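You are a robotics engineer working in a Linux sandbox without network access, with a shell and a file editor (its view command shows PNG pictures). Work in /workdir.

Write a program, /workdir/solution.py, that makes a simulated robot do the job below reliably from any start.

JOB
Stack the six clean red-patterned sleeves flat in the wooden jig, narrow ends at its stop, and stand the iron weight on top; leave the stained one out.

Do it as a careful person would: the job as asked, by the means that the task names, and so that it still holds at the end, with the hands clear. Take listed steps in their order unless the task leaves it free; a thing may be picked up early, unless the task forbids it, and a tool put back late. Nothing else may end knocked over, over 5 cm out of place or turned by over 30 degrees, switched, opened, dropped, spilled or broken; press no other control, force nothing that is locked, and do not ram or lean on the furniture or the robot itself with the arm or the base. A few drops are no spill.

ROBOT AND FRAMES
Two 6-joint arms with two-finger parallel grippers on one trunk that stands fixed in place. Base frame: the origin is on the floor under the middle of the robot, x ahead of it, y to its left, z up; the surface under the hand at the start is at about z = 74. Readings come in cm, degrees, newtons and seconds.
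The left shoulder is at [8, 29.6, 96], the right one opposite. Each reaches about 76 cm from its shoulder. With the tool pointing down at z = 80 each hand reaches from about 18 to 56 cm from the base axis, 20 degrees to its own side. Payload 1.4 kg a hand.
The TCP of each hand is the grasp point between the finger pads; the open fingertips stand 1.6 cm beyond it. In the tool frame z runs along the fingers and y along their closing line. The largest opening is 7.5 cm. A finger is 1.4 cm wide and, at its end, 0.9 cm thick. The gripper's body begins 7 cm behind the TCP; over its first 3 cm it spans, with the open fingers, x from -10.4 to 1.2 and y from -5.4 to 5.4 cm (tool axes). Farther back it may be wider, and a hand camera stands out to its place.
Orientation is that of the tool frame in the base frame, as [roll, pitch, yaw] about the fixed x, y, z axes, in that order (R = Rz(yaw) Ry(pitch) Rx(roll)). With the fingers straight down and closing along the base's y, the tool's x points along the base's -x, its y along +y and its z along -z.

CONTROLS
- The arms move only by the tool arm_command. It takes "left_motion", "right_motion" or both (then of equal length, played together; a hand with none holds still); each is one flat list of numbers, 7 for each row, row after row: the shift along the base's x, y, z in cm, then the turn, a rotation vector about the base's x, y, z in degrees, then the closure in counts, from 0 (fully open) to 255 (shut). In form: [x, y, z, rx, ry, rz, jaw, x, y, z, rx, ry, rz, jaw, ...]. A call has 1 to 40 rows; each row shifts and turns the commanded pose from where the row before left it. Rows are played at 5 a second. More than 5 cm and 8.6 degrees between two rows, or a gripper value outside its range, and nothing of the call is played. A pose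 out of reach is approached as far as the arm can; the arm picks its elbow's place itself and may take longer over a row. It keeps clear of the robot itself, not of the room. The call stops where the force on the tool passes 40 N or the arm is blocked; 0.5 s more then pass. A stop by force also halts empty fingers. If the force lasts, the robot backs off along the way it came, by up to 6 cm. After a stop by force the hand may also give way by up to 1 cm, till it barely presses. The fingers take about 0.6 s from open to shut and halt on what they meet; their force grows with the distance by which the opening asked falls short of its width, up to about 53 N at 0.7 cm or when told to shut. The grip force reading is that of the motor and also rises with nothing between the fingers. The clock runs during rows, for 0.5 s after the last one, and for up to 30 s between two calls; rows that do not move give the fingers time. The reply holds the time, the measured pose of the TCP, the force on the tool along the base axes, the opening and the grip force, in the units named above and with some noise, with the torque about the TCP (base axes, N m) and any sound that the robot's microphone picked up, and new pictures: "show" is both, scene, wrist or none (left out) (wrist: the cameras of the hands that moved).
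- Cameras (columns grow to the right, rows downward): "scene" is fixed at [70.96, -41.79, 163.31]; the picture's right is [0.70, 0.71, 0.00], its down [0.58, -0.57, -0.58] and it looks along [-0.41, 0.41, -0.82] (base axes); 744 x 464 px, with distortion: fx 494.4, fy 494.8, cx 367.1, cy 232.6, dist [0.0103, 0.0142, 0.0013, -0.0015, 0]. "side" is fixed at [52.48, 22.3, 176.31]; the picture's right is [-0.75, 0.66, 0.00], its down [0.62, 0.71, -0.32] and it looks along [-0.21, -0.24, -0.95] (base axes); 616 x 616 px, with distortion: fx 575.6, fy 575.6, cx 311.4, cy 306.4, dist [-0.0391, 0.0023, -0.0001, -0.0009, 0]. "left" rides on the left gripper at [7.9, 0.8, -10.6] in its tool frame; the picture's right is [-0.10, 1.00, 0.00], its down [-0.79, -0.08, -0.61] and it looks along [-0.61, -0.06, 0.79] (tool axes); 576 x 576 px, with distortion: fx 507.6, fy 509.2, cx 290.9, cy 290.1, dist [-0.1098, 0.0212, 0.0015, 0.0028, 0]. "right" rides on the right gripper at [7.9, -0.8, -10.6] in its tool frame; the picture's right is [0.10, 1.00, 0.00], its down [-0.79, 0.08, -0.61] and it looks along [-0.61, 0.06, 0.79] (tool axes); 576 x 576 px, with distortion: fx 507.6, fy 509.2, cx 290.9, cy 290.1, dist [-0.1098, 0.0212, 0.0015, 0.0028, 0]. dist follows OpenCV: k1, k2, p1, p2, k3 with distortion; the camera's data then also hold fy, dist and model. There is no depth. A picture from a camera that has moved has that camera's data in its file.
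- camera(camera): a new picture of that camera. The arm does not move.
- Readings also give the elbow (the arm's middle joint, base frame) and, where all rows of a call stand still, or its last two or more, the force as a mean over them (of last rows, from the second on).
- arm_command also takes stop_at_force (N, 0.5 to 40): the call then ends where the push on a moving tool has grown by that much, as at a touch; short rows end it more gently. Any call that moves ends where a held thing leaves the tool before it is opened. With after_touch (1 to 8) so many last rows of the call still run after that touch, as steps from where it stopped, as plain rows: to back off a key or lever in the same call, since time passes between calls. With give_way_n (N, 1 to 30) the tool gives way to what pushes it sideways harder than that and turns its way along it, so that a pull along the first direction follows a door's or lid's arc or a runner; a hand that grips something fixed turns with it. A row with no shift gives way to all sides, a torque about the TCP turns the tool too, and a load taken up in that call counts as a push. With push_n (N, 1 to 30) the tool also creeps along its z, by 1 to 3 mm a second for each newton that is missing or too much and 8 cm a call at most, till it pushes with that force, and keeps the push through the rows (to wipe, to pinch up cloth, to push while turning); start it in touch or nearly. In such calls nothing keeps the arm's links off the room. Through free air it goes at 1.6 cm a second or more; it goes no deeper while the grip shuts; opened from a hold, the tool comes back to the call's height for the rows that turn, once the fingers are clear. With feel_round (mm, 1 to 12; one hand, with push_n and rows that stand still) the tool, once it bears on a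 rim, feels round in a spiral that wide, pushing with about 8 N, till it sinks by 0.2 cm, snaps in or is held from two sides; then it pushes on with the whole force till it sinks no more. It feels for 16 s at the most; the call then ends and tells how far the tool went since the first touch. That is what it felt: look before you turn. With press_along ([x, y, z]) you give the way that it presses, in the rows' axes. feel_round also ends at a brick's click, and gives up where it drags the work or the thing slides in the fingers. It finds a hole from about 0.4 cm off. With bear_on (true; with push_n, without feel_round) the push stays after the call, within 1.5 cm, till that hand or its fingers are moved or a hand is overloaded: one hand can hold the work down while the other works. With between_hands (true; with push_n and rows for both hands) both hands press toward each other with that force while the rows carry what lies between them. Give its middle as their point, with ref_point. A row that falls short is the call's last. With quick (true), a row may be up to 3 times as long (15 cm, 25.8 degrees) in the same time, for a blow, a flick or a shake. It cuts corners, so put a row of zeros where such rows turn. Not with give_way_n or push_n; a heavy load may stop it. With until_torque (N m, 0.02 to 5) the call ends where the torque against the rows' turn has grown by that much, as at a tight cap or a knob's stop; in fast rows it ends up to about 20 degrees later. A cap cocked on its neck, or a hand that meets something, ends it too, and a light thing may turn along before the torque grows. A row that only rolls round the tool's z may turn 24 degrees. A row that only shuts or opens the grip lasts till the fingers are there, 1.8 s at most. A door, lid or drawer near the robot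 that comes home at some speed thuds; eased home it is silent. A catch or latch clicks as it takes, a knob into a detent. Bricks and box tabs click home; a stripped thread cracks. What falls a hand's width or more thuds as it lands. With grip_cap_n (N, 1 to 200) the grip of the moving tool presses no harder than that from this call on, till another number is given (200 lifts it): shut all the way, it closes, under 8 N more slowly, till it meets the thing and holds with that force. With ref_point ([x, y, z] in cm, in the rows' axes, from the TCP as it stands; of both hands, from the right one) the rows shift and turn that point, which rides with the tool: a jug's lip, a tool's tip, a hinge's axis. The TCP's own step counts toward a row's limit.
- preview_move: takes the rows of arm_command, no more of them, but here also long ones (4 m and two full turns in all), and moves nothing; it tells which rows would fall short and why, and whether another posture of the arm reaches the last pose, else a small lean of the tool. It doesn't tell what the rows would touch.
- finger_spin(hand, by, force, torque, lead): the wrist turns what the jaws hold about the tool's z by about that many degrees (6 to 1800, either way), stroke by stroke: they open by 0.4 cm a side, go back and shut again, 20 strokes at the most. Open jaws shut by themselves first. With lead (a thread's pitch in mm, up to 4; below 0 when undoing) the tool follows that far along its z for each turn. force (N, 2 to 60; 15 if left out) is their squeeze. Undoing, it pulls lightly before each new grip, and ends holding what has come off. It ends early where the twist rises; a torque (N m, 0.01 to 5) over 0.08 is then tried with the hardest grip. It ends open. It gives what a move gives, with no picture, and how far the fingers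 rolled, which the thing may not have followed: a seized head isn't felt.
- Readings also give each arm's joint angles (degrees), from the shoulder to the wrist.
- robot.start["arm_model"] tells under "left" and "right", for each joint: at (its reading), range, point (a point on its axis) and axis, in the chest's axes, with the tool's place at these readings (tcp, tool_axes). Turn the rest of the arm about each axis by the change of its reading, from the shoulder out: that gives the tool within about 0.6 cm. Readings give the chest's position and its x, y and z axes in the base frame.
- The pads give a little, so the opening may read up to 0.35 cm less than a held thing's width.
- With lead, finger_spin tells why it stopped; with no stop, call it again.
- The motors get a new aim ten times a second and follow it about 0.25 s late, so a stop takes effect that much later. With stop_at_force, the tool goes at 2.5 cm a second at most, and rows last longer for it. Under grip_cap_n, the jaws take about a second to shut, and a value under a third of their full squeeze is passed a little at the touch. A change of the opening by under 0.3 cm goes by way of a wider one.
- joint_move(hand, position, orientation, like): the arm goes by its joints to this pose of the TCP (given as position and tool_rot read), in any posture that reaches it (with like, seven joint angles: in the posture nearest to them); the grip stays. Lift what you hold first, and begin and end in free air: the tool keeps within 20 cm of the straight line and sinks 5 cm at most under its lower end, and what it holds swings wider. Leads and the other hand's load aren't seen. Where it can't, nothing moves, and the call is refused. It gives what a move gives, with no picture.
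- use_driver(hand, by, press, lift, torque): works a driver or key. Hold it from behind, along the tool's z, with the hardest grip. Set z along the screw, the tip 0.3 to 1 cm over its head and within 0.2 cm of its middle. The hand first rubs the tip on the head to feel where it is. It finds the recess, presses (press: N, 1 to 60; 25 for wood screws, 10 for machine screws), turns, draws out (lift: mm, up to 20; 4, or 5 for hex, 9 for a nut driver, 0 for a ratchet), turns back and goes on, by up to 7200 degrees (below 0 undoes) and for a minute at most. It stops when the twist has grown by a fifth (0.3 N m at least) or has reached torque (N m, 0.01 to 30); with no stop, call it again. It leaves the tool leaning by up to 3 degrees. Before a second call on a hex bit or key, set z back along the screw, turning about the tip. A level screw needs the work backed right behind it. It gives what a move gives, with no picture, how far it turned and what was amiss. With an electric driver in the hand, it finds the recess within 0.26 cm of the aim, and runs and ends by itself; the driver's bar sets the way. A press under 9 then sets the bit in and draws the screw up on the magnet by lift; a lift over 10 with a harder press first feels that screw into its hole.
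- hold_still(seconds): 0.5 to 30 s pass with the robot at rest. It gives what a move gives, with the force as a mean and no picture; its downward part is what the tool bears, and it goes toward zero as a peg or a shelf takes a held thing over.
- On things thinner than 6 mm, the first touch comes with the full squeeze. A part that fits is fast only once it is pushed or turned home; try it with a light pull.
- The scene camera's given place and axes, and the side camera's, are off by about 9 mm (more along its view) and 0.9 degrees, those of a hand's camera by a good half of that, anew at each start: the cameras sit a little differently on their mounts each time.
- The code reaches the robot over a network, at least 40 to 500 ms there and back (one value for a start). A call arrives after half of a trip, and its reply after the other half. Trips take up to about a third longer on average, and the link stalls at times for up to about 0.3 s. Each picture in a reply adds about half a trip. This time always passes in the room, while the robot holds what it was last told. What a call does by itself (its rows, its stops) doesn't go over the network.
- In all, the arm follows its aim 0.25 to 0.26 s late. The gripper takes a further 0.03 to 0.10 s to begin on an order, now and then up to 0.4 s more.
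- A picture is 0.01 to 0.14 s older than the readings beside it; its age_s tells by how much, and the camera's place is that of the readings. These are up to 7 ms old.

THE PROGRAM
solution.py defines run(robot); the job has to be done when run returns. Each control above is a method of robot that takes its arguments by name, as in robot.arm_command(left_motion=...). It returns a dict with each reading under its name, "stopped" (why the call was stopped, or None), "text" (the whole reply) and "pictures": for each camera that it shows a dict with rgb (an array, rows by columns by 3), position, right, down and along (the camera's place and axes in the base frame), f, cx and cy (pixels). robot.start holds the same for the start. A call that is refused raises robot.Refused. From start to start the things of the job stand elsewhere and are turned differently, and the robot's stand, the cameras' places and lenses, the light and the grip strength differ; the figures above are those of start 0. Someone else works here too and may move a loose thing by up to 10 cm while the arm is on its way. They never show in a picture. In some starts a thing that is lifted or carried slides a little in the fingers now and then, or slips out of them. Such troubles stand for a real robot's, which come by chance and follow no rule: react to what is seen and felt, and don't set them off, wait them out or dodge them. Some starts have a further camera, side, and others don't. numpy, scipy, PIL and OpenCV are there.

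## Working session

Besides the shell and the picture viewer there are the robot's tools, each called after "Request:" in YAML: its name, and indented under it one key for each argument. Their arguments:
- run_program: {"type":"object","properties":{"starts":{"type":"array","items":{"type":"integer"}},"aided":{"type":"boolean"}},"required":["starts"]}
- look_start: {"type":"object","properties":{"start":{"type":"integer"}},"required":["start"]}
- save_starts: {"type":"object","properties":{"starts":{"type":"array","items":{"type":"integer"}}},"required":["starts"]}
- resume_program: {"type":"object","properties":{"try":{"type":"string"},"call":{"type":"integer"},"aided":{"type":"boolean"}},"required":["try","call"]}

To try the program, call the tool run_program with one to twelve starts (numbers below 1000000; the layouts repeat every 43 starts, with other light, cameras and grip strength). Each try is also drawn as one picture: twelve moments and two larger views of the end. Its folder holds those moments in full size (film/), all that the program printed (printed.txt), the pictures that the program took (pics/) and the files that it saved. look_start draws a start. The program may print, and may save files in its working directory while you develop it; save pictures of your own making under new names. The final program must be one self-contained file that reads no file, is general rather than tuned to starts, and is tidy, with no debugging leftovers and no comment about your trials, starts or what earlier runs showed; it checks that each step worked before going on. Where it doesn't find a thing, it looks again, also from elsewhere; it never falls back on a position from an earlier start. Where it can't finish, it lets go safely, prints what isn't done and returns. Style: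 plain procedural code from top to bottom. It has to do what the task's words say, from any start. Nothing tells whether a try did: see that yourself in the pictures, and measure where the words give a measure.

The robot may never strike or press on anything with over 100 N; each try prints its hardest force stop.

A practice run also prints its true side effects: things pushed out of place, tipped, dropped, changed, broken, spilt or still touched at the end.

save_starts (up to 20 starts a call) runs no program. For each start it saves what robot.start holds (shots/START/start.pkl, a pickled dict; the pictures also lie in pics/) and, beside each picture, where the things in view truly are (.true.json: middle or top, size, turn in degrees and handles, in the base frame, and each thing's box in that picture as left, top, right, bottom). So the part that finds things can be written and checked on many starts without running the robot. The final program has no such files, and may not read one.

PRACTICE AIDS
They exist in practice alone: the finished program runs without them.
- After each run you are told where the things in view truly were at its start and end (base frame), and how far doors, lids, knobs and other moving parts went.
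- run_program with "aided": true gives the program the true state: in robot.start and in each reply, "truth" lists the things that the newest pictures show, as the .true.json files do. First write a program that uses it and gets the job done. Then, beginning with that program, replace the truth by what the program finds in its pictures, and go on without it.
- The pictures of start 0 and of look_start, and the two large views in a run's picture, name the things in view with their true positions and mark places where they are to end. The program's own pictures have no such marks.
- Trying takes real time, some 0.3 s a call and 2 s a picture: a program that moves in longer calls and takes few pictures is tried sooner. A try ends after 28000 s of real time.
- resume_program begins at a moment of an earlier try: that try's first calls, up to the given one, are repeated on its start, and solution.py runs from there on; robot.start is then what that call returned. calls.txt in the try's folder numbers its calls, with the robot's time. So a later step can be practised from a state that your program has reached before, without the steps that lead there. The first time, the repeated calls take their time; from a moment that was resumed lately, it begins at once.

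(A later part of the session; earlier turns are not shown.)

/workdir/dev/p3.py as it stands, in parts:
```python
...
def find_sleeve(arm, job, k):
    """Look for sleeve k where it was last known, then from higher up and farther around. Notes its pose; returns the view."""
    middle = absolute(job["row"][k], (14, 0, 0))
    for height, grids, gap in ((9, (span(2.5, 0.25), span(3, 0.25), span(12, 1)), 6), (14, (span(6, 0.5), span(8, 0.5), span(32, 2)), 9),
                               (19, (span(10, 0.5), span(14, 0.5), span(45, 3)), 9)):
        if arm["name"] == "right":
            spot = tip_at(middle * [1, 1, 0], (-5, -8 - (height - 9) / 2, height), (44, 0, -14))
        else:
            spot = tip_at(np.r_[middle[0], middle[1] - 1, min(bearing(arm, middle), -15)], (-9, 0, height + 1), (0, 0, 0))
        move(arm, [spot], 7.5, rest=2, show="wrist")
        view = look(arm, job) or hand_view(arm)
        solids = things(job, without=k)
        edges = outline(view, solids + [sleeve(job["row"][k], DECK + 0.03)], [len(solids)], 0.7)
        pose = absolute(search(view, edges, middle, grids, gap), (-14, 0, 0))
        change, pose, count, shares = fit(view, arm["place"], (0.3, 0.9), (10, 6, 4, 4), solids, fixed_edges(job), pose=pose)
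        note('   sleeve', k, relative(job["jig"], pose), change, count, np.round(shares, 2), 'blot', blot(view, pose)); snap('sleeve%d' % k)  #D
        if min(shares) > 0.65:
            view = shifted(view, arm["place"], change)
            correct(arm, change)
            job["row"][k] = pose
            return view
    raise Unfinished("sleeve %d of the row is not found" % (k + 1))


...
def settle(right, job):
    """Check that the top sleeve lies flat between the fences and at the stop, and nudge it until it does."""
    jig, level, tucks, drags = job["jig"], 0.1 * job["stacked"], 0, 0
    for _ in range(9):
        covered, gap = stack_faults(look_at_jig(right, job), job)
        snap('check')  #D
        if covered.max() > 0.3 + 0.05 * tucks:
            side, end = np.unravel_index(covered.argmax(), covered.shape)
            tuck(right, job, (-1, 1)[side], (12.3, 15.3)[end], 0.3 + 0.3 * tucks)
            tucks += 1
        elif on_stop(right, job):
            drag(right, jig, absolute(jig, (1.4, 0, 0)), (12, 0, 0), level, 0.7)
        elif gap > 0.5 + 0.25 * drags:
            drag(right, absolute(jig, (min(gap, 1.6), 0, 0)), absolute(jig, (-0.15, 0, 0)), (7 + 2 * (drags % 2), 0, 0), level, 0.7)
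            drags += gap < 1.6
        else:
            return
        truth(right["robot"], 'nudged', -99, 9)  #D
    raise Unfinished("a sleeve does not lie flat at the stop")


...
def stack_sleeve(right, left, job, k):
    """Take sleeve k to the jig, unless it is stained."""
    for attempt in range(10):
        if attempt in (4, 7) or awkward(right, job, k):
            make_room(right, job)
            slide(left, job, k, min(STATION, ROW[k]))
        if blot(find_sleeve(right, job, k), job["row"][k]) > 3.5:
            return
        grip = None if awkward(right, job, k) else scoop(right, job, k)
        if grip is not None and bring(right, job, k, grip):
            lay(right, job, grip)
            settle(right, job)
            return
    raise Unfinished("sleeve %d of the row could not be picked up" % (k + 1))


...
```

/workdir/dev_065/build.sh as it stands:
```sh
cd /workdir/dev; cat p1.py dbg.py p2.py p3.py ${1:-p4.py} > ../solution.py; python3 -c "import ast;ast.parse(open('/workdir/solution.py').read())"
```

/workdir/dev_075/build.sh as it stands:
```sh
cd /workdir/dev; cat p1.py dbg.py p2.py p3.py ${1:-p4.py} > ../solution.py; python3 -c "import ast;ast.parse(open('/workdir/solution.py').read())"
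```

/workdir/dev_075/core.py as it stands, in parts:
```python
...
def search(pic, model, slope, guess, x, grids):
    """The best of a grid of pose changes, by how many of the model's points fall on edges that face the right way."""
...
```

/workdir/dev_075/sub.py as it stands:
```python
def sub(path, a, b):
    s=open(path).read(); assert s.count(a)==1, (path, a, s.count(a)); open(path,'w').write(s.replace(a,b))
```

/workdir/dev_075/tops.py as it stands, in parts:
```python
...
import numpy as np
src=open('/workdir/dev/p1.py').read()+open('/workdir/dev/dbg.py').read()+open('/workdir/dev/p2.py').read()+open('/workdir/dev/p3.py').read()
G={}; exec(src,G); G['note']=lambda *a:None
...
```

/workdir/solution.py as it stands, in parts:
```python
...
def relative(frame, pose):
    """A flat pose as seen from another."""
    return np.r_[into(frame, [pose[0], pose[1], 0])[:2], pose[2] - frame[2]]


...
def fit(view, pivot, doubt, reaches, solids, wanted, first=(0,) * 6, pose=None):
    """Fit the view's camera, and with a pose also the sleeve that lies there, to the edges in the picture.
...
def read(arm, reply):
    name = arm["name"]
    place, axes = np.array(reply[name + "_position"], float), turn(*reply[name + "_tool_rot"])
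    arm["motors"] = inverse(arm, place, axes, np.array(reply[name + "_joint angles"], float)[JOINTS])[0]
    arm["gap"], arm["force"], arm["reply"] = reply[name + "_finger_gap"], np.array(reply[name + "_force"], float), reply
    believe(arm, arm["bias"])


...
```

```bash
cd /workdir && cat dev/p4.py
```

```text
# ---------------------------------------------------------------- weight

def camera_clear(job, place, axes):
    camera = place + axes @ [7.9, 0, -10.6]
    gaps = [np.hypot(max(0, -cv2.pointPolygonTest(part["corners"][:, :2].astype(np.float32), tuple(camera[:2]), True)), max(0, camera[2] - part["high"]))
            for part in things(job, margin=0)]
    return min(gaps + [camera[2] - TOP]) > 2.8 and (camera[0] > 22 or camera[2] > 90)


def stance(arm, job, foot, lean, spare):
    """Tool axes with this lean in which the arm can hold the standing weight with its camera clear of everything, or None."""
    knob = foot + KNOB
    for swing in (0, 12, -12, 24, -24, 36, -36, 50, -50):
        axes = turn(z=bearing(arm, knob) + swing) @ turn(y=-lean) @ DOWN
        if all(camera_clear(job, knob - back * axes[:, 2], axes) for back in (0, 2, 4)) and reaches(arm, (knob + [0, 0, 2], axes), spare):
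            return axes
    return None


def plan_weight(arms, job, foot, goal):
    """The arm that can carry the weight most upright, and its tool axes for taking it and for setting it down."""
    for spare, lean, arm in itertools.product((3, 2, 1, 0), (15, 25, 33, 40, 45, 50, 54, 57), arms):
        taking, setting = stance(arm, job, foot, lean, spare), stance(arm, job, goal, lean, spare)
        if taking is not None and setting is not None:
            note('   plan', arm['name'], lean, spare, foot, np.degrees(np.arctan2([taking[1, 2], setting[1, 2]], [taking[0, 2], setting[0, 2]])))  #D
            return arm, taking, setting
    raise Unfinished("the weight is out of reach")


def weight_in(view, job, goal):
    """Where the view shows the weight's foot, on the table or on the stack, and how well it matches."""
    foot, match = spot_weight(view, outof(job["jig"], (34, 12, TOP)), (28, 45))
    x, y, _ = into(job["jig"], foot)
    if x < 27 and abs(y) < 8:
        foot, match = spot_weight(view, (foot[0], foot[1], goal[2]), (3, 3), 0.3)
    note('   scene weight', foot, match, into(job['jig'], foot)); wsnap(view, foot)  #D
    return foot, match


def find_weight(arms, job, goal, thorough):
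    """Look for the weight with the scene camera, and in doubt also with the right hand's, turned to each side above the jig."""
    for arm in arms:
        withdraw(arm)
    view = scene_view(arms[0]["robot"])
    found = [weight_in(dict(view, place=view["place"] + job["scene_shift"]), job, goal)]
    wtruth(arms[0]['robot'], job)  #D
    if thorough or found[0][1] < 0.65:
        for heading in (-12, 10, 32, 54):
            move(arms[0], [tip_at(job["jig"], (20, -4, 18), (0, -22, heading))], 7.5, rest=2, show="wrist")
            found.append(weight_in(hand_view(arms[0]), job, goal))
        withdraw(arms[0])
    foot, match = max(found, key=lambda sighting: sighting[1])
    if match < 0.5:
        raise Unfinished("the weight is not found")
    return foot


def see_weight(arm, foot, axes, back, room):
    """Look from this far back at the weight. Returns its foot, if it shows within this room of where it is expected."""
    move(arm, [(foot + KNOB - back * axes[:, 2], axes)], step=2, rest=2, show="wrist")
    view = hand_view(arm)
    dump(arm, {'knob': foot + KNOB})  #D
    rough, match = spot_weight(view, foot, (room, room))
    knob, share = fit_weight(view, rough)
    note('   knob', rough - foot, round(match, 2), knob - KNOB - foot, round(share, 2)); wsnap(view, knob - KNOB)  #D
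    near = (np.abs(knob - KNOB - foot) < (room + 1, room + 1, 4)).all()
    return knob - KNOB if near and match > 0.25 and share > 0.7 else None


def grip_knob(arm, knob, axes):
    """Shut the fingers on the knob. Tells whether they hold it."""
    move(arm, [(knob - 1.5 * axes[:, 2], axes)], step=1.2)
    arrive(arm, (knob, axes), 0.35, step=0.8)
    move(arm, [], 0, rest=5)
    wtruth(arm['robot'], None, arm)  #D
    return 2 < arm["gap"] < 3.3


def carry(arm, job, knob, axes):
    """Bring the held knob just above this place, low and if possible through the jig's open end. Tells whether it is still held.

    The first lift only takes up the load, and shows by how much the arm sags under it."""
    place, taking = arm["place"], arm["axes"]
    gate = outof(job["jig"], (32, 0, knob[2] + 3.5)), taking
    by_gate = into(job["jig"], place)[0] > 28 and reaches(arm, gate)
    legs = [([(place + [0, 0, 7], taking)], 1.2), ([(place + [0, 0, 5.5], taking)] + [gate] * int(by_gate) + [(knob + [0, 0, 4], axes)], 1.6)]
    for poses, step in legs + [([(knob + [0, 0, height], axes)], 0.8) for height in (2.5, 1.2)]:
        if arm["gap"] > 1:
            move(arm, poses, step=step)
            wtruth(arm['robot'], None, arm)  #D
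    return arm["gap"] > 1


def set_down(arm):
    """Sink by the shoulder alone until the load stands, so that no other joint shoves it sideways."""
    q = arm["motors"] + arm["bias"]
    sink = np.array([0, 0.3 / -forward(arm, q)[2][2, 1], 0, 0, 0, 0])
    for k in range(2, 50):
        pose = forward(arm, q + k * sink)[:2]
        move(arm, [pose], free=False)
        if arm["place"][2] > pose[0][2] + 0.5:
            break
    wtruth(arm['robot'], None, arm)  #D


def let_go(arm):
    """Stop aiming above the load, open and back off."""
    arm["lead"] = np.array([-PLAY, PLAY])
    move(arm, [(arm["place"], arm["axes"])], free=False)
    move(arm, [], 6, rest=4)
    place, axes = arm["place"], arm["axes"]
    move(arm, [(place - 1.5 * axes[:, 2] + [0, 0, 1.5], axes), (place - 4 * axes[:, 2] + [0, 0, 5], axes)], step=1.2)


def place_weight(arms, job):
    """Move the weight until the scene camera shows it standing on the middle of the stack."""
    goal = outof(job["jig"], (13.8, 0, DECK + 0.1 * job["stacked"] + 0.2))
    missed = 0
    for attempt in range(10):
        rough = find_weight(arms, job, goal, missed > 1)
        if np.linalg.norm(rough - goal) < 1.7 + 0.2 * attempt:
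            return
        arm, taking, setting = plan_weight(arms, job, rough, goal)
        move(arm, [(goal + KNOB - 7 * setting[:, 2] + [0, 0, 2], setting)], 7.5, rest=2, show="wrist")
        look(arm, job)
        snap('goal')  #D
        move(arm, [(rough + KNOB - 10 * taking[:, 2] + [0, 0, 4], taking)], rest=0)
        foot = see_weight(arm, rough, taking, 10, 9)
        if foot is not None:
            arm, taking, setting = plan_weight([arm], job, np.r_[foot[:2], rough[2]], goal)
            foot = see_weight(arm, foot, taking, 3.5, 2)
        missed = missed + 1 if foot is None else 0
        if missed:
            continue
        hold = KNOB + [0, 0, 0.7 * taking[2, 2] ** 2]
        if grip_knob(arm, foot + hold, taking) and carry(arm, job, goal + hold + outward(arm, goal), setting):
            set_down(arm)
        let_go(arm)
    raise Unfinished("the weight does not stand on the middle of the stack")


# ---------------------------------------------------------------- the job

def clear_away(arm):
    if arm["opening"] == 0 and arm["gap"] > HELD:
        set_down(arm)
        let_go(arm)
    withdraw(arm)


def run(robot):
    right, left = new_arm(robot, "right", (27, -45, 98)), new_arm(robot, "left", (30, 29, 98))
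    undone = "stacking the clean sleeves and standing the weight on them"
    try:
        withdraw(left)
        withdraw(right)
        job = find_jig(right)
        stack_sleeves(right, left, job)
        undone = "standing the weight on the stack"
        place_weight((right, left), job)
    except (Unfinished, robot.Refused) as reason:
        print("Not done: %s, because %s." % (undone, reason))
    for arm in (right, left):
        try:
            clear_away(arm)
        except (Unfinished, robot.Refused) as reason:
            print("Not done: taking the %s hand clear, because %s." % (arm["name"], reason))
    truth(robot, 'end')  #D
```

```bash
cd /workdir && ls runs | tail -15 && grep -n "ROWS" -B12 -A25 runs/087_start107/log.txt | cut -c1-260 | tail -90
```

```text
084_start98
085_start98
086_start98
087_start106
087_start107
087_start108
087_start109
087_start110
087_start111
087_start112
087_start113
087_start114
087_start115
087_start132
087_start141
482-  mv r t 420.8 err [ 0.47 -0.24  0.51] [ 0.43 -1.31  0.12] F [-6.8 -1.3 -0.6] gap 7.5 
483-  mv r t 422.6 err [-0.07 -0.18 -0.1 ] [0.01 0.14 0.19] F [-0.6 -1.5  1.6] gap 7.5 
484-   dump 46
485-   knob [-1.4  0.   0. ] 0.79 [ 0.85  0.37 -1.63] 0.97
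486-   plan right 40 3 [ 66.02 -20.48  74.  ] [9.02 9.85]
487-  mv r t 425.3 err [-0.48 -0.17 -0.05] [-0.18  0.62 -0.2 ] F [-9.7 -3.1  1.7] gap 7.5 
488-   dump 47
489-   knob [-1.4 -0.7  0. ] 0.7 [-0.78 -0.27  0.47] 0.96
490-  mv r t 426.9 err [-0.04 -0.05 -0.03] [0.54 0.14 0.12] F [-10.8  -1.9   1.6] gap 7.5 
491-  mv r t 428.2 err [0.08 0.05 0.17] [-0.09 -0.18  0.04] F [-11.7  -2.8   2.2] gap 7.5 
492-  mv r t 432.3 err [ 0.5  -0.03  0.71] [ 0.21 -1.08 -0.1 ] F [ 0.5  1.2 -2.5] gap 0.01 
493-  mv r t 433.1 err [-0.02 -0.03 -0.07] [ 0. -0. -0.] F [ 0.7 -0.8 -0.3] gap 0.01 stopped in row 1 (right hand): the held thing left the tool; the commanded pose is now the measured one
494:   ROWS [[  0.01  -0.09  -0.51  -0.03   0.18  -0.14 255.  ]
495- [  0.     0.     0.     0.     0.     0.   255.  ]] [10.2, 52.2, 0.0, 63.4, 21.1, 91.5, -1.6] t: 433.1
496-left_position: [32.84, 28.48, 99.3]
497-left_tool_rot: [179.6, 5.7, -178.2]
498-left_force: [0.5, 0.2, 0.3]
499-left_torque: [0.0, -0.01, -0.03]
500-left_finger_gap: 7.47
501-left_grip_force: 0.0
502-left_joint angles: [3.0, 3.6, 0.0, 97.2, 73.5, 90.9, 4.8]
503-left_elbow: [9.66, 29.94, 122.42]
504-right_position: [65.96, -19.74, 86.54]
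505-right_tool_rot: [-177.0, 43.3, -167.5]
506-right_force: [0.7, -0.8, -0.3]
507-right_torque: [0.0, -0.02, -0.04]
508-right_finger_gap: 0.01
509-right_grip_force: 34.3
510-right_joint angles: [10.2, 52.2, 0.0, 63.4, 21.1, 91.5, -1.6]
511-right_elbow: [28.45, -25.75, 112.34]
512-right joints allow a turn about the tool's z of: [120.0, -120.0]
513-chest position: [0.02, 0.0, 96.0]
514-chest axes: [[1.0, 0.0, 0.0], [0.0, 1.0, 0.0], [0.0, 0.0, 1.0]]
515-stopped in row 1 (right hand): the held thing left the tool; the commanded pose is now the measured one
516-   RESYNC 0.08 ['stopped in row 1 (right hand): the held thing left the tool; the commanded pose is now the measured one']
517-  mv r t 437.3 err [0.1  0.05 0.11] [-0.03 -0.21  0.03] F [-0.4 -0.4 -4.2] gap 5.98 
518-  mv r t 441.2 err [0.13 0.11 0.1 ] [-0.18 -0.41 -0.84] F [ 4.8 -1.5  2.4] gap 5.98 
519-   scene weight [ 63.07 -20.85  74.  ] 0.8276344310730326 [38.9  3.6 74. ]
```

```bash
cd /workdir && cat dev/sum.sh; cat dev/brief.sh; ls runs/087_start107 | head -30; tail -5 runs/087_start107/calls.txt | cut -c1-300
```

```text
for r in "$@"; do echo "== $r"; sh /workdir/dev/show.sh $r 200 | awk '/^SLEEVE/{printf "\nS%s:", $2} /^ drag/{printf " D"} /^ shut/{printf " shut%s", $NF} /^ faults/{printf " chk"} /on stop/{printf " stop%.2f", $3} /tucked/{printf " TUCK"} /RESYNC/{printf " RESYNC"} /HOOKED/{printf " HOOKED"} /JAM/{printf " JAM"} /stopped/{printf " STOPPED"} /scene weight/{printf "\nW:"} /^ knob/{printf " knob"} /nolook/{printf " nolook"}  END{print ""}'; sh /workdir/dev/show.sh $r 220 | grep "TRUE end"; cat /workdir/runs/$r*/printed.txt | head -5; done
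sh /workdir/dev/show.sh $1 190 | grep -vE " cam |slid|touch|HELD before| seen|sleeve [0-9]" | awk '/short/{printf "%s", substr($0,7); s=1; next} {if(s)print ""; s=0; print}' | cut -c1-${2:-200}
calls.txt
d01.pkl
d02.pkl
d03.pkl
d04.pkl
d05.pkl
d06.pkl
d07.pkl
d08.pkl
d09.pkl
d10.pkl
d11.pkl
d12.pkl
d13.pkl
d14.pkl
d15.pkl
d16.pkl
d17.pkl
d18.pkl
d19.pkl
d20.pkl
d21.pkl
d22.pkl
d23.pkl
d24.pkl
d25.pkl
d26.pkl
d27.pkl
d28.pkl
d29.pkl
267 474.5 s arm_command
268 476.2 s arm_command
269 478.6 s arm_command
270 481.1 s arm_command
271 481.2 s camera
```

```bash
cd /workdir && sed -n 470,560p runs/087_start107/log.txt | cut -c1-200 | grep -vE "^(left_|right_|chest|right joints)"; ls runs/087_start107 | grep -v pkl | tail -30; ls runs/087_start107/film
```

```text
   dump 44
   cam [0. 0. 0.] [ 0.05  0.04 -0.06 -0.12  0.18  0.03] 398 1.02
   sleeve 2 [-0.53 29.59  1.88] [ 0.04  0.06  0.02 -0.1   0.16 -0.04] 437 [1.01 1.01] blot 7.9375
  mv l t 412.0 err [0.43 0.16 0.26] [ 0.26 -1.75 -0.02] F [-5.8 -0.3 -2.9] gap 7.47 
  mv r t 414.0 err [0.26 0.47 0.1 ] [ 1.7  -0.62 -0.05] F [-0.4 -0.5 -3.3] gap 7.5 
   scene weight [ 65.17 -20.85  74.  ] 0.7616155597754619 [41.   3.6 74. ]
   plan right 40 3 [ 65.17 -20.85  74.  ] [8.79 9.85]
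  mv r t 417.6 err [ 0.23  0.25 -0.16] [-0.06  0.15 -0.  ] F [-0.1 -1.7  4.8] gap 7.5 
   dump 45
   cam [0. 0. 0.] [ 0.   -0.41 -0.41  0.26  1.04  0.15] 262 0.75
   cam [-1.2 -0.6  0. ] [ 0.   -0.41 -0.41  0.27  1.05  0.16] 262 0.75
   cam [-1.  -0.5  0. ] [ 0.   -0.41 -0.41  0.27  1.06  0.17] 263 0.76
  mv r t 420.8 err [ 0.47 -0.24  0.51] [ 0.43 -1.31  0.12] F [-6.8 -1.3 -0.6] gap 7.5 
  mv r t 422.6 err [-0.07 -0.18 -0.1 ] [0.01 0.14 0.19] F [-0.6 -1.5  1.6] gap 7.5 
   dump 46
   knob [-1.4  0.   0. ] 0.79 [ 0.85  0.37 -1.63] 0.97
   plan right 40 3 [ 66.02 -20.48  74.  ] [9.02 9.85]
  mv r t 425.3 err [-0.48 -0.17 -0.05] [-0.18  0.62 -0.2 ] F [-9.7 -3.1  1.7] gap 7.5 
   dump 47
   knob [-1.4 -0.7  0. ] 0.7 [-0.78 -0.27  0.47] 0.96
  mv r t 426.9 err [-0.04 -0.05 -0.03] [0.54 0.14 0.12] F [-10.8  -1.9   1.6] gap 7.5 
  mv r t 428.2 err [0.08 0.05 0.17] [-0.09 -0.18  0.04] F [-11.7  -2.8   2.2] gap 7.5 
  mv r t 432.3 err [ 0.5  -0.03  0.71] [ 0.21 -1.08 -0.1 ] F [ 0.5  1.2 -2.5] gap 0.01 
  mv r t 433.1 err [-0.02 -0.03 -0.07] [ 0. -0. -0.] F [ 0.7 -0.8 -0.3] gap 0.01 stopped in row 1 (right hand): the held thing left the tool; the commanded pose is now the measured one
   ROWS [[  0.01  -0.09  -0.51  -0.03   0.18  -0.14 255.  ]
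 [  0.     0.     0.     0.     0.     0.   255.  ]] [10.2, 52.2, 0.0, 63.4, 21.1, 91.5, -1.6] t: 433.1
stopped in row 1 (right hand): the held thing left the tool; the commanded pose is now the measured one
   RESYNC 0.08 ['stopped in row 1 (right hand): the held thing left the tool; the commanded pose is now the measured one']
  mv r t 437.3 err [0.1  0.05 0.11] [-0.03 -0.21  0.03] F [-0.4 -0.4 -4.2] gap 5.98 
  mv r t 441.2 err [0.13 0.11 0.1 ] [-0.18 -0.41 -0.84] F [ 4.8 -1.5  2.4] gap 5.98 
   scene weight [ 63.07 -20.85  74.  ] 0.8276344310730326 [38.9  3.6 74. ]
   plan right 33 3 [ 63.07 -20.85  74.  ] [9.11 9.85]
  mv r t 444.5 err [-0.53 -0.16 -0.47] [-0.36  1.4   0.01] F [-0.1 -1.7  2.5] gap 7.51 
   dump 48
   cam [0. 0. 0.] [-0.12  0.    0.08 -0.18  0.02  0.05] 283 0.78
   cam [0. 0. 0.] [-0.12  0.    0.08 -0.18  0.01  0.05] 283 0.78
   cam [0. 0. 0.] [-0.12  0.    0.08 -0.18  0.01  0.06] 283 0.78
  mv r t 447.8 err [0.69 0.25 0.29] [ 0.61 -1.52  0.08] F [-7.1 -1.6 -0.9] gap 7.51 
  mv r t 449.4 err [ 0.12 -0.   -0.22] [-0.13 -0.23  0.05] F [0.8 0.6 2.9] gap 7.51 
   dump 49
   knob [-1.4 -0.7  0. ] 0.79 [ 0.41 -0.16 -1.38] 0.97
   plan right 33 3 [ 63.48 -21.01  74.  ] [8.89 9.85]
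  mv r t 451.9 err [0.08 0.2  0.12] [ 0.34 -0.04  0.2 ] F [-9.6 -1.6  1.2] gap 7.51 
   dump 50
   knob [0. 0. 0.] 0.82 [-0.64 -0.12  0.47] 0.96
  mv r t 453.5 err [ 0.08 -0.02  0.16] [-0.03 -0.32  0.03] F [-9.8 -0.5  2.6] gap 7.51 
  mv r t 454.9 err [0.02 0.01 0.13] [ 0.04 -0.2   0.08] F [-10.5  -2.2   1.1] gap 7.51 
  mv r t 459.1 err [-1.45 -0.24 -2.55] [-0.76  4.64  0.06] F [-0.4 -0.2 -8.1] gap 2.68 
  mv r t 463.5 err [-0.53 -0.15  0.24] [-0.08  0.39 -0.18] F [ 6.2  0.2 -4.1] gap 2.68 
  mv r t 465.0 err [-0.24  0.02 -0.31] [-0.15  0.68 -0.08] F [ 0.1 -1.  -0.2] gap 2.68 
  mv r t 466.2 err [-0.07 -0.11 -0.1 ] [ 0.04  0.21 -0.13] F [-0.6  0.9 -0.7] gap 2.68 
  mv r t 467.3 err [-0.02  0.   -0.03] [-0.03 -0.    0.  ] F [-1.7  0.2 -1.2] gap 2.68 
  mv r t 468.3 err [-0.05 -0.01 -0.08] [-0.06  0.05 -0.1 ] F [-2.2 -0.4 -0.8] gap 2.68 
  mv r t 469.3 err [-0.04  0.03 -0.1 ] [ 0.    0.11 -0.05] F [-5.3 -1.4 -3.3] gap 2.68 
  mv r t 470.4 err [0.02 0.04 0.04] [ 0.04 -0.14  0.05] F [-3.4 -0.2 -0.6] gap 2.68 
  mv r t 471.4 err [0.17 0.06 0.25] [ 0.11 -0.58 -0.05] F [-4.  -0.8  1.2] gap 2.68 
  mv r t 472.4 err [0.34 0.08 0.47] [ 0.18 -1.02 -0.05] F [-3.4 -0.4  3. ] gap 2.68 
  mv r t 473.5 err [0.53 0.13 0.66] [ 0.29 -1.66 -0.05] F [-3.7 -0.4  3.2] gap 2.68 
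  mv r t 474.5 err [-0.01  0.01  0.01] [-0.02  0.1   0.  ] F [-4.6 -1.2  1.2] gap 2.68 
  mv r t 478.6 err [0.33 0.02 0.31] [ 0.09 -0.9  -0.05] F [ 0.1  0.8 -4.4] gap 5.97 
  mv r t 481.1 err [ 0.5   0.09 -0.25] [-0.23 -0.77 -0.69] F [-4.3  2.6 -2.9] gap 5.97 
   scene weight [ 38.77 -24.65  75.8 ] 0.9318019306636884 [14.6 -0.2 75.8]
v19_stop.jpg
v20_check.jpg
v21_stop.jpg
v22_sleeve5.jpg
v23_sleeve5.jpg
v24_sleeve5.jpg
v25_sleeve5.jpg
v26_sleeve5.jpg
v27_check.jpg
v28_stop.jpg
v29_sleeve6.jpg
v30_sleeve6.jpg
v31_sleeve6.jpg
v32_sleeve6.jpg
v33_sleeve6.jpg
v34_nolook.jpg
v35_check.jpg
v36_stop.jpg
v37_sleeve2.jpg
v38_sleeve2.jpg
v39_sleeve2.jpg
v40_weight.jpg
v41_goal.jpg
v42_weight.jpg
v43_weight.jpg
v44_weight.jpg
v45_goal.jpg
v46_weight.jpg
v47_weight.jpg
v48_weight.jpg
00_0s.png
01_18s.png
02_43s.png
03_77s.png
04_102s.png
05_132s.png
06_167s.png
07_208s.png
08_262s.png
09_365s.png
10_437s.png
11_481s.png
```

```bash
cd /workdir && for r in runs/087_*; do echo -n "$(basename $r): "; python3 - "$r" <<'E'
import sys,re,numpy as np
out=[]
for l in open(sys.argv[1]+'/log.txt'):
    if l.startswith('SLEEVE'): out.append('|')
    if 'faults' in l:
        a=re.findall(r'\[([^\]]*)\]',l); c=np.array(a[0].split(),float); e=np.array(a[1].split(),float)
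        out.append(('F' if c.max()>0.3 else '')+'%.2f'%np.percentile(e,25))
print(' '.join(out))
E
done; ls runs/087_start115 | grep -v -E "pkl|jpg"; cat runs/087_start115/printed.txt
```

```text
087_start106: | -0.05 | 0.05 | | -0.05 | -0.05 | 0.15 | 0.15
087_start107: | 0.05 | 0.05 | | 0.45 | 0.65 0.05 | 0.15 | 0.45
087_start108: | 0.25 | F1.15 0.45 | | F0.45 0.05 | 0.25 | -0.05 | 0.55 0.25
087_start109: | -0.15 | -0.05 | | 0.15 | 0.15 | 0.05 | 0.15
087_start110: | -0.15 | 0.05 | | 0.05 | 0.25 | 0.15 | 0.15
087_start111: | -0.25 | -0.05 | | -0.15 | 0.45 | 0.15 | 0.15
087_start112: | -0.05 | 0.35 | | 0.35 | 0.35 | 0.15 | 0.25
087_start113: | -0.15 | 0.05 | | -0.05 | -0.05 | 0.05 | 0.25
087_start114: | -0.05 | 0.15 | | 0.15 | 0.15 | 0.25 | 0.15
087_start115: | 0.25 | 0.15 | | 0.15 | 0.25 | 0.35 | 0.35
087_start132: | -0.15 | -0.05 | | -0.15 | -0.05 | -0.05 | 0.25
087_start141: | -0.05 | 0.45 | | 0.25 | 0.35 | 0.05 | 0.15
calls.txt
film
film.png
log.txt
pics
printed.txt
solution.py
```

View /workdir/start0/pics/000_side.png

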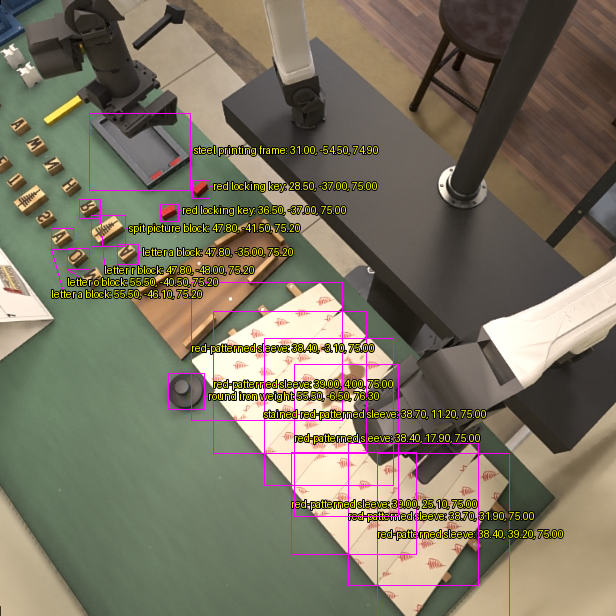

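```bash
cd /workdir && python3 - <<'E'
import glob,re,numpy as np
S=[];C=[];sh=[]
for f in sorted(glob.glob('runs/0[6-8]*/log.txt')):
    run=f.split('/')[1]
    for l in open(f):
        m=re.match(r'\s+sleeve (\d) .*\[([\d. ]+)\] blot ([\d.]+)',l)
        if m:
            s=np.array(m.group(2).split(),float)
            if s.min()>0.65:
                (S if m.group(1)=='2' else C).append((float(m.group(3)),run,m.group(1)))
            sh.append((s.min(),run))
S.sort();C.sort()
print(len(S),S[:12],S[-3:]);print(len(C),C[-12:])
sh.sort();print(len(sh),sh[:25])
E
grep -h "scene weight" runs/0[6-8]*/log.txt | awk '{for(i=1;i<=NF;i++) if ($i ~ /^0\.[0-9]{6,}/) print substr($i,1,4)}' | sort | uniq -c | head -30
```

```text
416 [(5.75, '065_start46', '2'), (6.0625, '070_start59', '2'), (6.125, '070_start58', '2'), (6.125, '070_start72', '2'), (6.25, '065_start47', '2'), (6.25, '070_start46', '2'), (6.3125, '070_start89', '2'), (6.3125, '087_start108', '2'), (6.375, '065_start58', '2'), (6.375, '072_start90', '2'), (6.4375, '062_start3', '2'), (6.4375, '087_start106', '2')] [(11.9375, '087_start112', '2'), (12.0, '087_start113', '2'), (12.5, '075_start96', '2')]
1072 [(0.0, '087_start141', '3'), (0.0, '087_start141', '4'), (0.0, '087_start141', '5'), (0.0, '087_start141', '5'), (0.0, '087_start141', '5'), (0.0, '087_start141', '5'), (0.0, '087_start141', '5'), (0.0, '087_start141', '6'), (0.0, '087_start141', '6'), (0.0, '087_start141', '6'), (0.0, '087_start141', '6'), (0.0, '087_start141', '6')]
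1505 [(np.float64(0.0), '065_start58'), (np.float64(0.01), '065_start58'), (np.float64(0.03), '068_start58'), (np.float64(0.08), '072_start86'), (np.float64(0.08), '072_start90'), (np.float64(0.09), '072_start86'), (np.float64(0.1), '072_start86'), (np.float64(0.1), '072_start86'), (np.float64(0.11), '070_start72'), (np.float64(0.13), '072_start86'), (np.float64(0.17), '072_start86'), (np.float64(0.19), '072_start86'), (np.float64(0.23), '065_start46'), (np.float64(0.28), '065_start58'), (np.float64(0.4), '072_start86'), (np.float64(0.55), '068_start58'), (np.float64(0.56), '068_start58'), (np.float64(0.68), '068_start58'), (np.float64(0.7), '065_start46'), (np.float64(0.7), '068_start58'), (np.float64(0.78), '068_start58'), (np.float64(0.79), '070_start46'), (np.float64(0.81), '061_start15'), (np.float64(0.81), '068_start58'), (np.float64(0.83), '070_start46')]
      1 0.21
      2 0.22
      3 0.23
      3 0.26
      1 0.27
      1 0.32
      1 0.35
      1 0.36
      1 0.43
      1 0.46
      1 0.47
      1 0.54
      1 0.56
      1 0.57
      1 0.59
      1 0.61
      1 0.63
      2 0.68
      1 0.71
      2 0.72
      3 0.74
      2 0.75
      7 0.76
      5 0.77
      5 0.78
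      7 0.79
      7 0.80
      9 0.81
      9 0.82
     10 0.83
```

```bash
cd /workdir && grep -v '#D$' solution.py > /tmp/final.py && python3 -m pyflakes /tmp/final.py 2>&1 | head; wc /tmp/final.py; awk 'length>150' /tmp/final.py | wc -l; python3 - <<'E'
import ast,re
src=open('/tmp/final.py').read()
t=ast.parse(src)
names=set()
for n in t.body:
    if isinstance(n,(ast.FunctionDef,ast.ClassDef)): names.add(n.name)
    if isinstance(n,ast.Assign):
        for x in ast.walk(n.targets[0]):
            if isinstance(x,ast.Name): names.add(x.id)
for n in sorted(names):
    c=len(re.findall(r'\b%s\b'%n,src))
    if c<2: print('unused',n)
for f in ast.walk(t):
    if isinstance(f,ast.FunctionDef):
        st={x.id for x in ast.walk(f) if isinstance(x,ast.Name) and isinstance(x.ctx,ast.Store)}|{a.arg for a in f.args.args}
        ld={x.id for x in ast.walk(f) if isinstance(x,ast.Name) and isinstance(x.ctx,ast.Load)}
        u=st-ld-{'_'}
        if u: print(f.name,u)
E
```

```text
python3.13: No module named pyflakes
 1013  7015 50208 /tmp/final.py
2
unused run
find_sleeve {'count'}
```

```bash
cd /workdir && for r in runs/065_* runs/070_* runs/072_* runs/075_* runs/087_*; do python3 - "$r" <<'E'
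import sys,re,numpy as np
out=[];r=sys.argv[1]
t=0
for l in open(r+'/log.txt'):
    if l.startswith('SLEEVE'): out.append('|')
    elif l.startswith('   shut'): out.append('s')
    elif 'faults' in l: out.append('c')
    elif l.startswith('   drag'): out.append('d')
    elif 'JAM' in l: out.append('J')
    elif 'HOOKED' in l: out.append('H')
    elif 'STUCK' in l: out.append('K')
    elif 'scene weight' in l: out.append(' W')
    elif l.startswith('   knob'): out.append('k')
    elif l.startswith('  mv') and 'left the tool' in l: out.append('L')
    elif l.startswith('  mv') and 'stopped' in l: out.append('X')
    m=re.search(r'mv \w t ([\d.]+)',l)
    if m: t=m.group(1)
print(r[5:],t,''.join(out))
E
done
```

```text
065_start43 533.0 |sc|sc|dd|sc|ddsc|ddddsc|ddddscdd Wkk W
065_start44 474.6 |sc|sc|dd|ssc|ddsc|dddsc|ddddscdd Wkk W
065_start45 456.8 |sc|sc|dd|sc|scdc|dddsc|ddddscdd Wkk W
065_start46 710.8 |sc|scc|dd|scc|ddscc|ddddscc|ddddsccdcdd Wkk Wkk W
065_start47 535.3 |sc|sc|dd|ddsc|ddsc|dddsc|ddddscdd Wkk W
065_start48 437.6 |sc|sc|dd|sc|sc|ddddsc|dddscdd Wkk W
065_start51 624.3 |XsXscdc|scdc|dd|sssdsc|sc|dddsc|dXddsssdscdXXXX
065_start52 465.4 |sc|sc|dd|dsc|ddsc|dddsc|dddscdd Wkk W
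065_start56 487.7 |sc|sc|dd|dsc|ddsc|dddsc|dddscdd Wkk W
065_start57 443.6 |sc|sc|dd|sc|ddsc|dddsc|dddscdd Wkk W
065_start58 325.0 |sc|sc|dd|dsc|ddsc|dddXX
065_start62 468.6 |sc|sc|dd|sc|ssc|dddsc|dddscdd Wkk W
070_start101 496.5 |sc|sc|dd|dsc|ddsc|dddsc|dddscdd Wkk W
070_start46 589.2 |sc|sc|dd|sc|ddsc|ddddsc|ddddscdcdd Wkk W
070_start51 470.2 |sc|sc|dd|sc|sc|dddsc|dddscdd Wkk W
070_start55 387.9 |sc|sc|dd|sc|sc|ddddscdc|dddsc
070_start58 550.8 |sc|scdc|dd|dsc|ddsc|dddsc|dddscdcdd Wkk W
070_start59 528.4 |sc|sc|dd|scdc|sc|dddsc|dddscdd Wkk W
070_start63 360.1 |sc|sc|dd|ssc|sc|dddsc|dddsc
070_start72 509.7 |sc|scdc|ddHd|sc|sc|dddsc|dddscdd Wkk WkkL Wkk W
070_start89 462.5 |sc|sc|ddd|sc|ddsc|dddsc|dddscdd Wkk W
070_start94 486.5 |sc|sc|ddd|sc|sc|dddscdc|dddscdd Wkk Wkk W
072_start100 574.8 |sc|scdc|dd|sc|ddsc|dddsc|dddscdd Wkk W
072_start105 444.2 |sc|sc|dd|sc|sc|dddsc|dddscdd Wkk W
072_start55 512.9 |sc|sc|dd|sc|sc|dddscdcdcdc|dddscdd WkkL Wkk W
072_start63 448.5 |sXc|sc|dd|scdc|sc|dddsc|dddscdd Wkk W
072_start86 302.9 |sc|sc|dd|sc|dHHdddddddddX
072_start87 602.9 |sXc|sc|dd|sc|dddsc|dddsc|dddscdd Wkk W
072_start90 616.3 |sc|sc|dd|dsc|ddsc|dddsc|dddddscdd Wkk W
072_start91 453.2 |sc|sc|dd|sc|sc|dddscdc|dddscdd Wkk W
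072_start95 549.4 |sc|sc|dd|ddsc|ddsc|dddscdc|ddddscdd WkkL Wkk W
072_start99 526.0 |sc|sc|dd|dsc|ddsc|dddsc|ddddscdd Wkk W
075_start102 487.4 |sc|sXc|dd|sc|sc|dddsc|ddddscdd Wkk W
075_start103 407.1 |sc|sc|dd|sc|sc|dddsc|dddscdd Wkk W
075_start104 491.7 |sc|sc|dd|sc|sc|dddsc|dddscdXHKdd Wkk W
075_start86 451.1 |sc|sc|dd|sc|ddsc|dddsc|dddscdd Wkk W
075_start88 431.7 |sc|Jsc|dd|sc|sc|dddsc|dddscdd Wkk W
075_start92 490.7 |sc|sc|dd|sc|ddsc|dddsc|dddscdd Wkk W
075_start93 460.5 |sc|sc|dd|sc|ddsXc|dddscc|dddscdd Wkk W
075_start96 460.7 |sc|sc|ddd|sc|ddsc|dddsc|dddscdd Wkk W
075_start97 499.8 |sc|sc|dd|sc|ddsc|dddsc|dddscdd Wkk W
075_start98 526.8 |sc|scdc|dd|sc|sc|dddsc|dddscdXcdcdcdcdcdcd
087_start106 475.8 |sc|sc|dd|sc|sc|dddsc|dddscdd Wkk W
087_start107 481.1 |sc|sc|ddd|sc|scdc|dddsc|dddscdd WkkL Wkk W
087_start108 547.4 |sc|scc|dd|ddscc|ddsc|dddsc|ddddscdcdd Wkk W
087_start109 423.0 |sc|sc|ddd|sc|sc|dddsc|dddscdd Wkk W
087_start110 407.6 |sc|sc|dd|sc|sc|dddsc|dddscdd Wkk W
087_start111 513.9 |sc|sc|dd|dsc|ddsc|dddsc|ddddKscdd Wkk W
087_start112 446.9 |sc|sc|dd|sc|ddsc|dddsc|dddscdd Wkk W
087_start113 482.9 |sc|sc|dd|sc|dddsc|dddsc|dddscdd Wkk W
087_start114 413.0 |sc|sc|dd|sc|sc|dddsc|dddscdd Wkk W
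087_start115 428.5 |sc|sc|dd|sc|sc|dddsc|dddscdd Wkk W
087_start132 448.2 |sc|sc|dd|sc|ddsc|ddsc|dddscdd Wkk W
087_start141 441.2 |sc|sc|dd|sc|sc|dddsc|dddscdd Wkk W
```

```bash
cd /workdir && cp -r dev dev_087 && python3 - <<'E'
import sys; sys.path.insert(0,'dev')
from sub import sub
sub('dev/p3.py','change, pose, count, shares = fit(view, arm["place"], (0.3, 0.9)','change, pose, _, shares = fit(view, arm["place"], (0.3, 0.9)')
sub('dev/p3.py',"relative(job[\"jig\"], pose), change, count, np.round","relative(job[\"jig\"], pose), change, _, np.round")
sub('dev/p3.py','job["row"][k]) > 3.5:','job["row"][k]) > 2.5:')
sub('dev/p3.py','elif gap > 0.5 + 0.25 * drags:','elif gap > 0.4 + 0.25 * drags:')
E
sh dev/build.sh; diff solution.py runs/087_start106/solution.py
```

```text
678,679c678,679
<         change, pose, _, shares = fit(view, arm["place"], (0.3, 0.9), (10, 6, 4, 4), solids, fixed_edges(job), pose=pose)
<         note('   sleeve', k, relative(job["jig"], pose), change, _, np.round(shares, 2), 'blot', blot(view, pose)); snap('sleeve%d' % k)  #D
---
>         change, pose, count, shares = fit(view, arm["place"], (0.3, 0.9), (10, 6, 4, 4), solids, fixed_edges(job), pose=pose)
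>         note('   sleeve', k, relative(job["jig"], pose), change, count, np.round(shares, 2), 'blot', blot(view, pose)); snap('sleeve%d' % k)  #D
884c884
<         elif gap > 0.4 + 0.25 * drags:
---
>         elif gap > 0.5 + 0.25 * drags:
911c911
<         if blot(find_sleeve(right, job, k), job["row"][k]) > 2.5:
---
>         if blot(find_sleeve(right, job, k), job["row"][k]) > 3.5:
```

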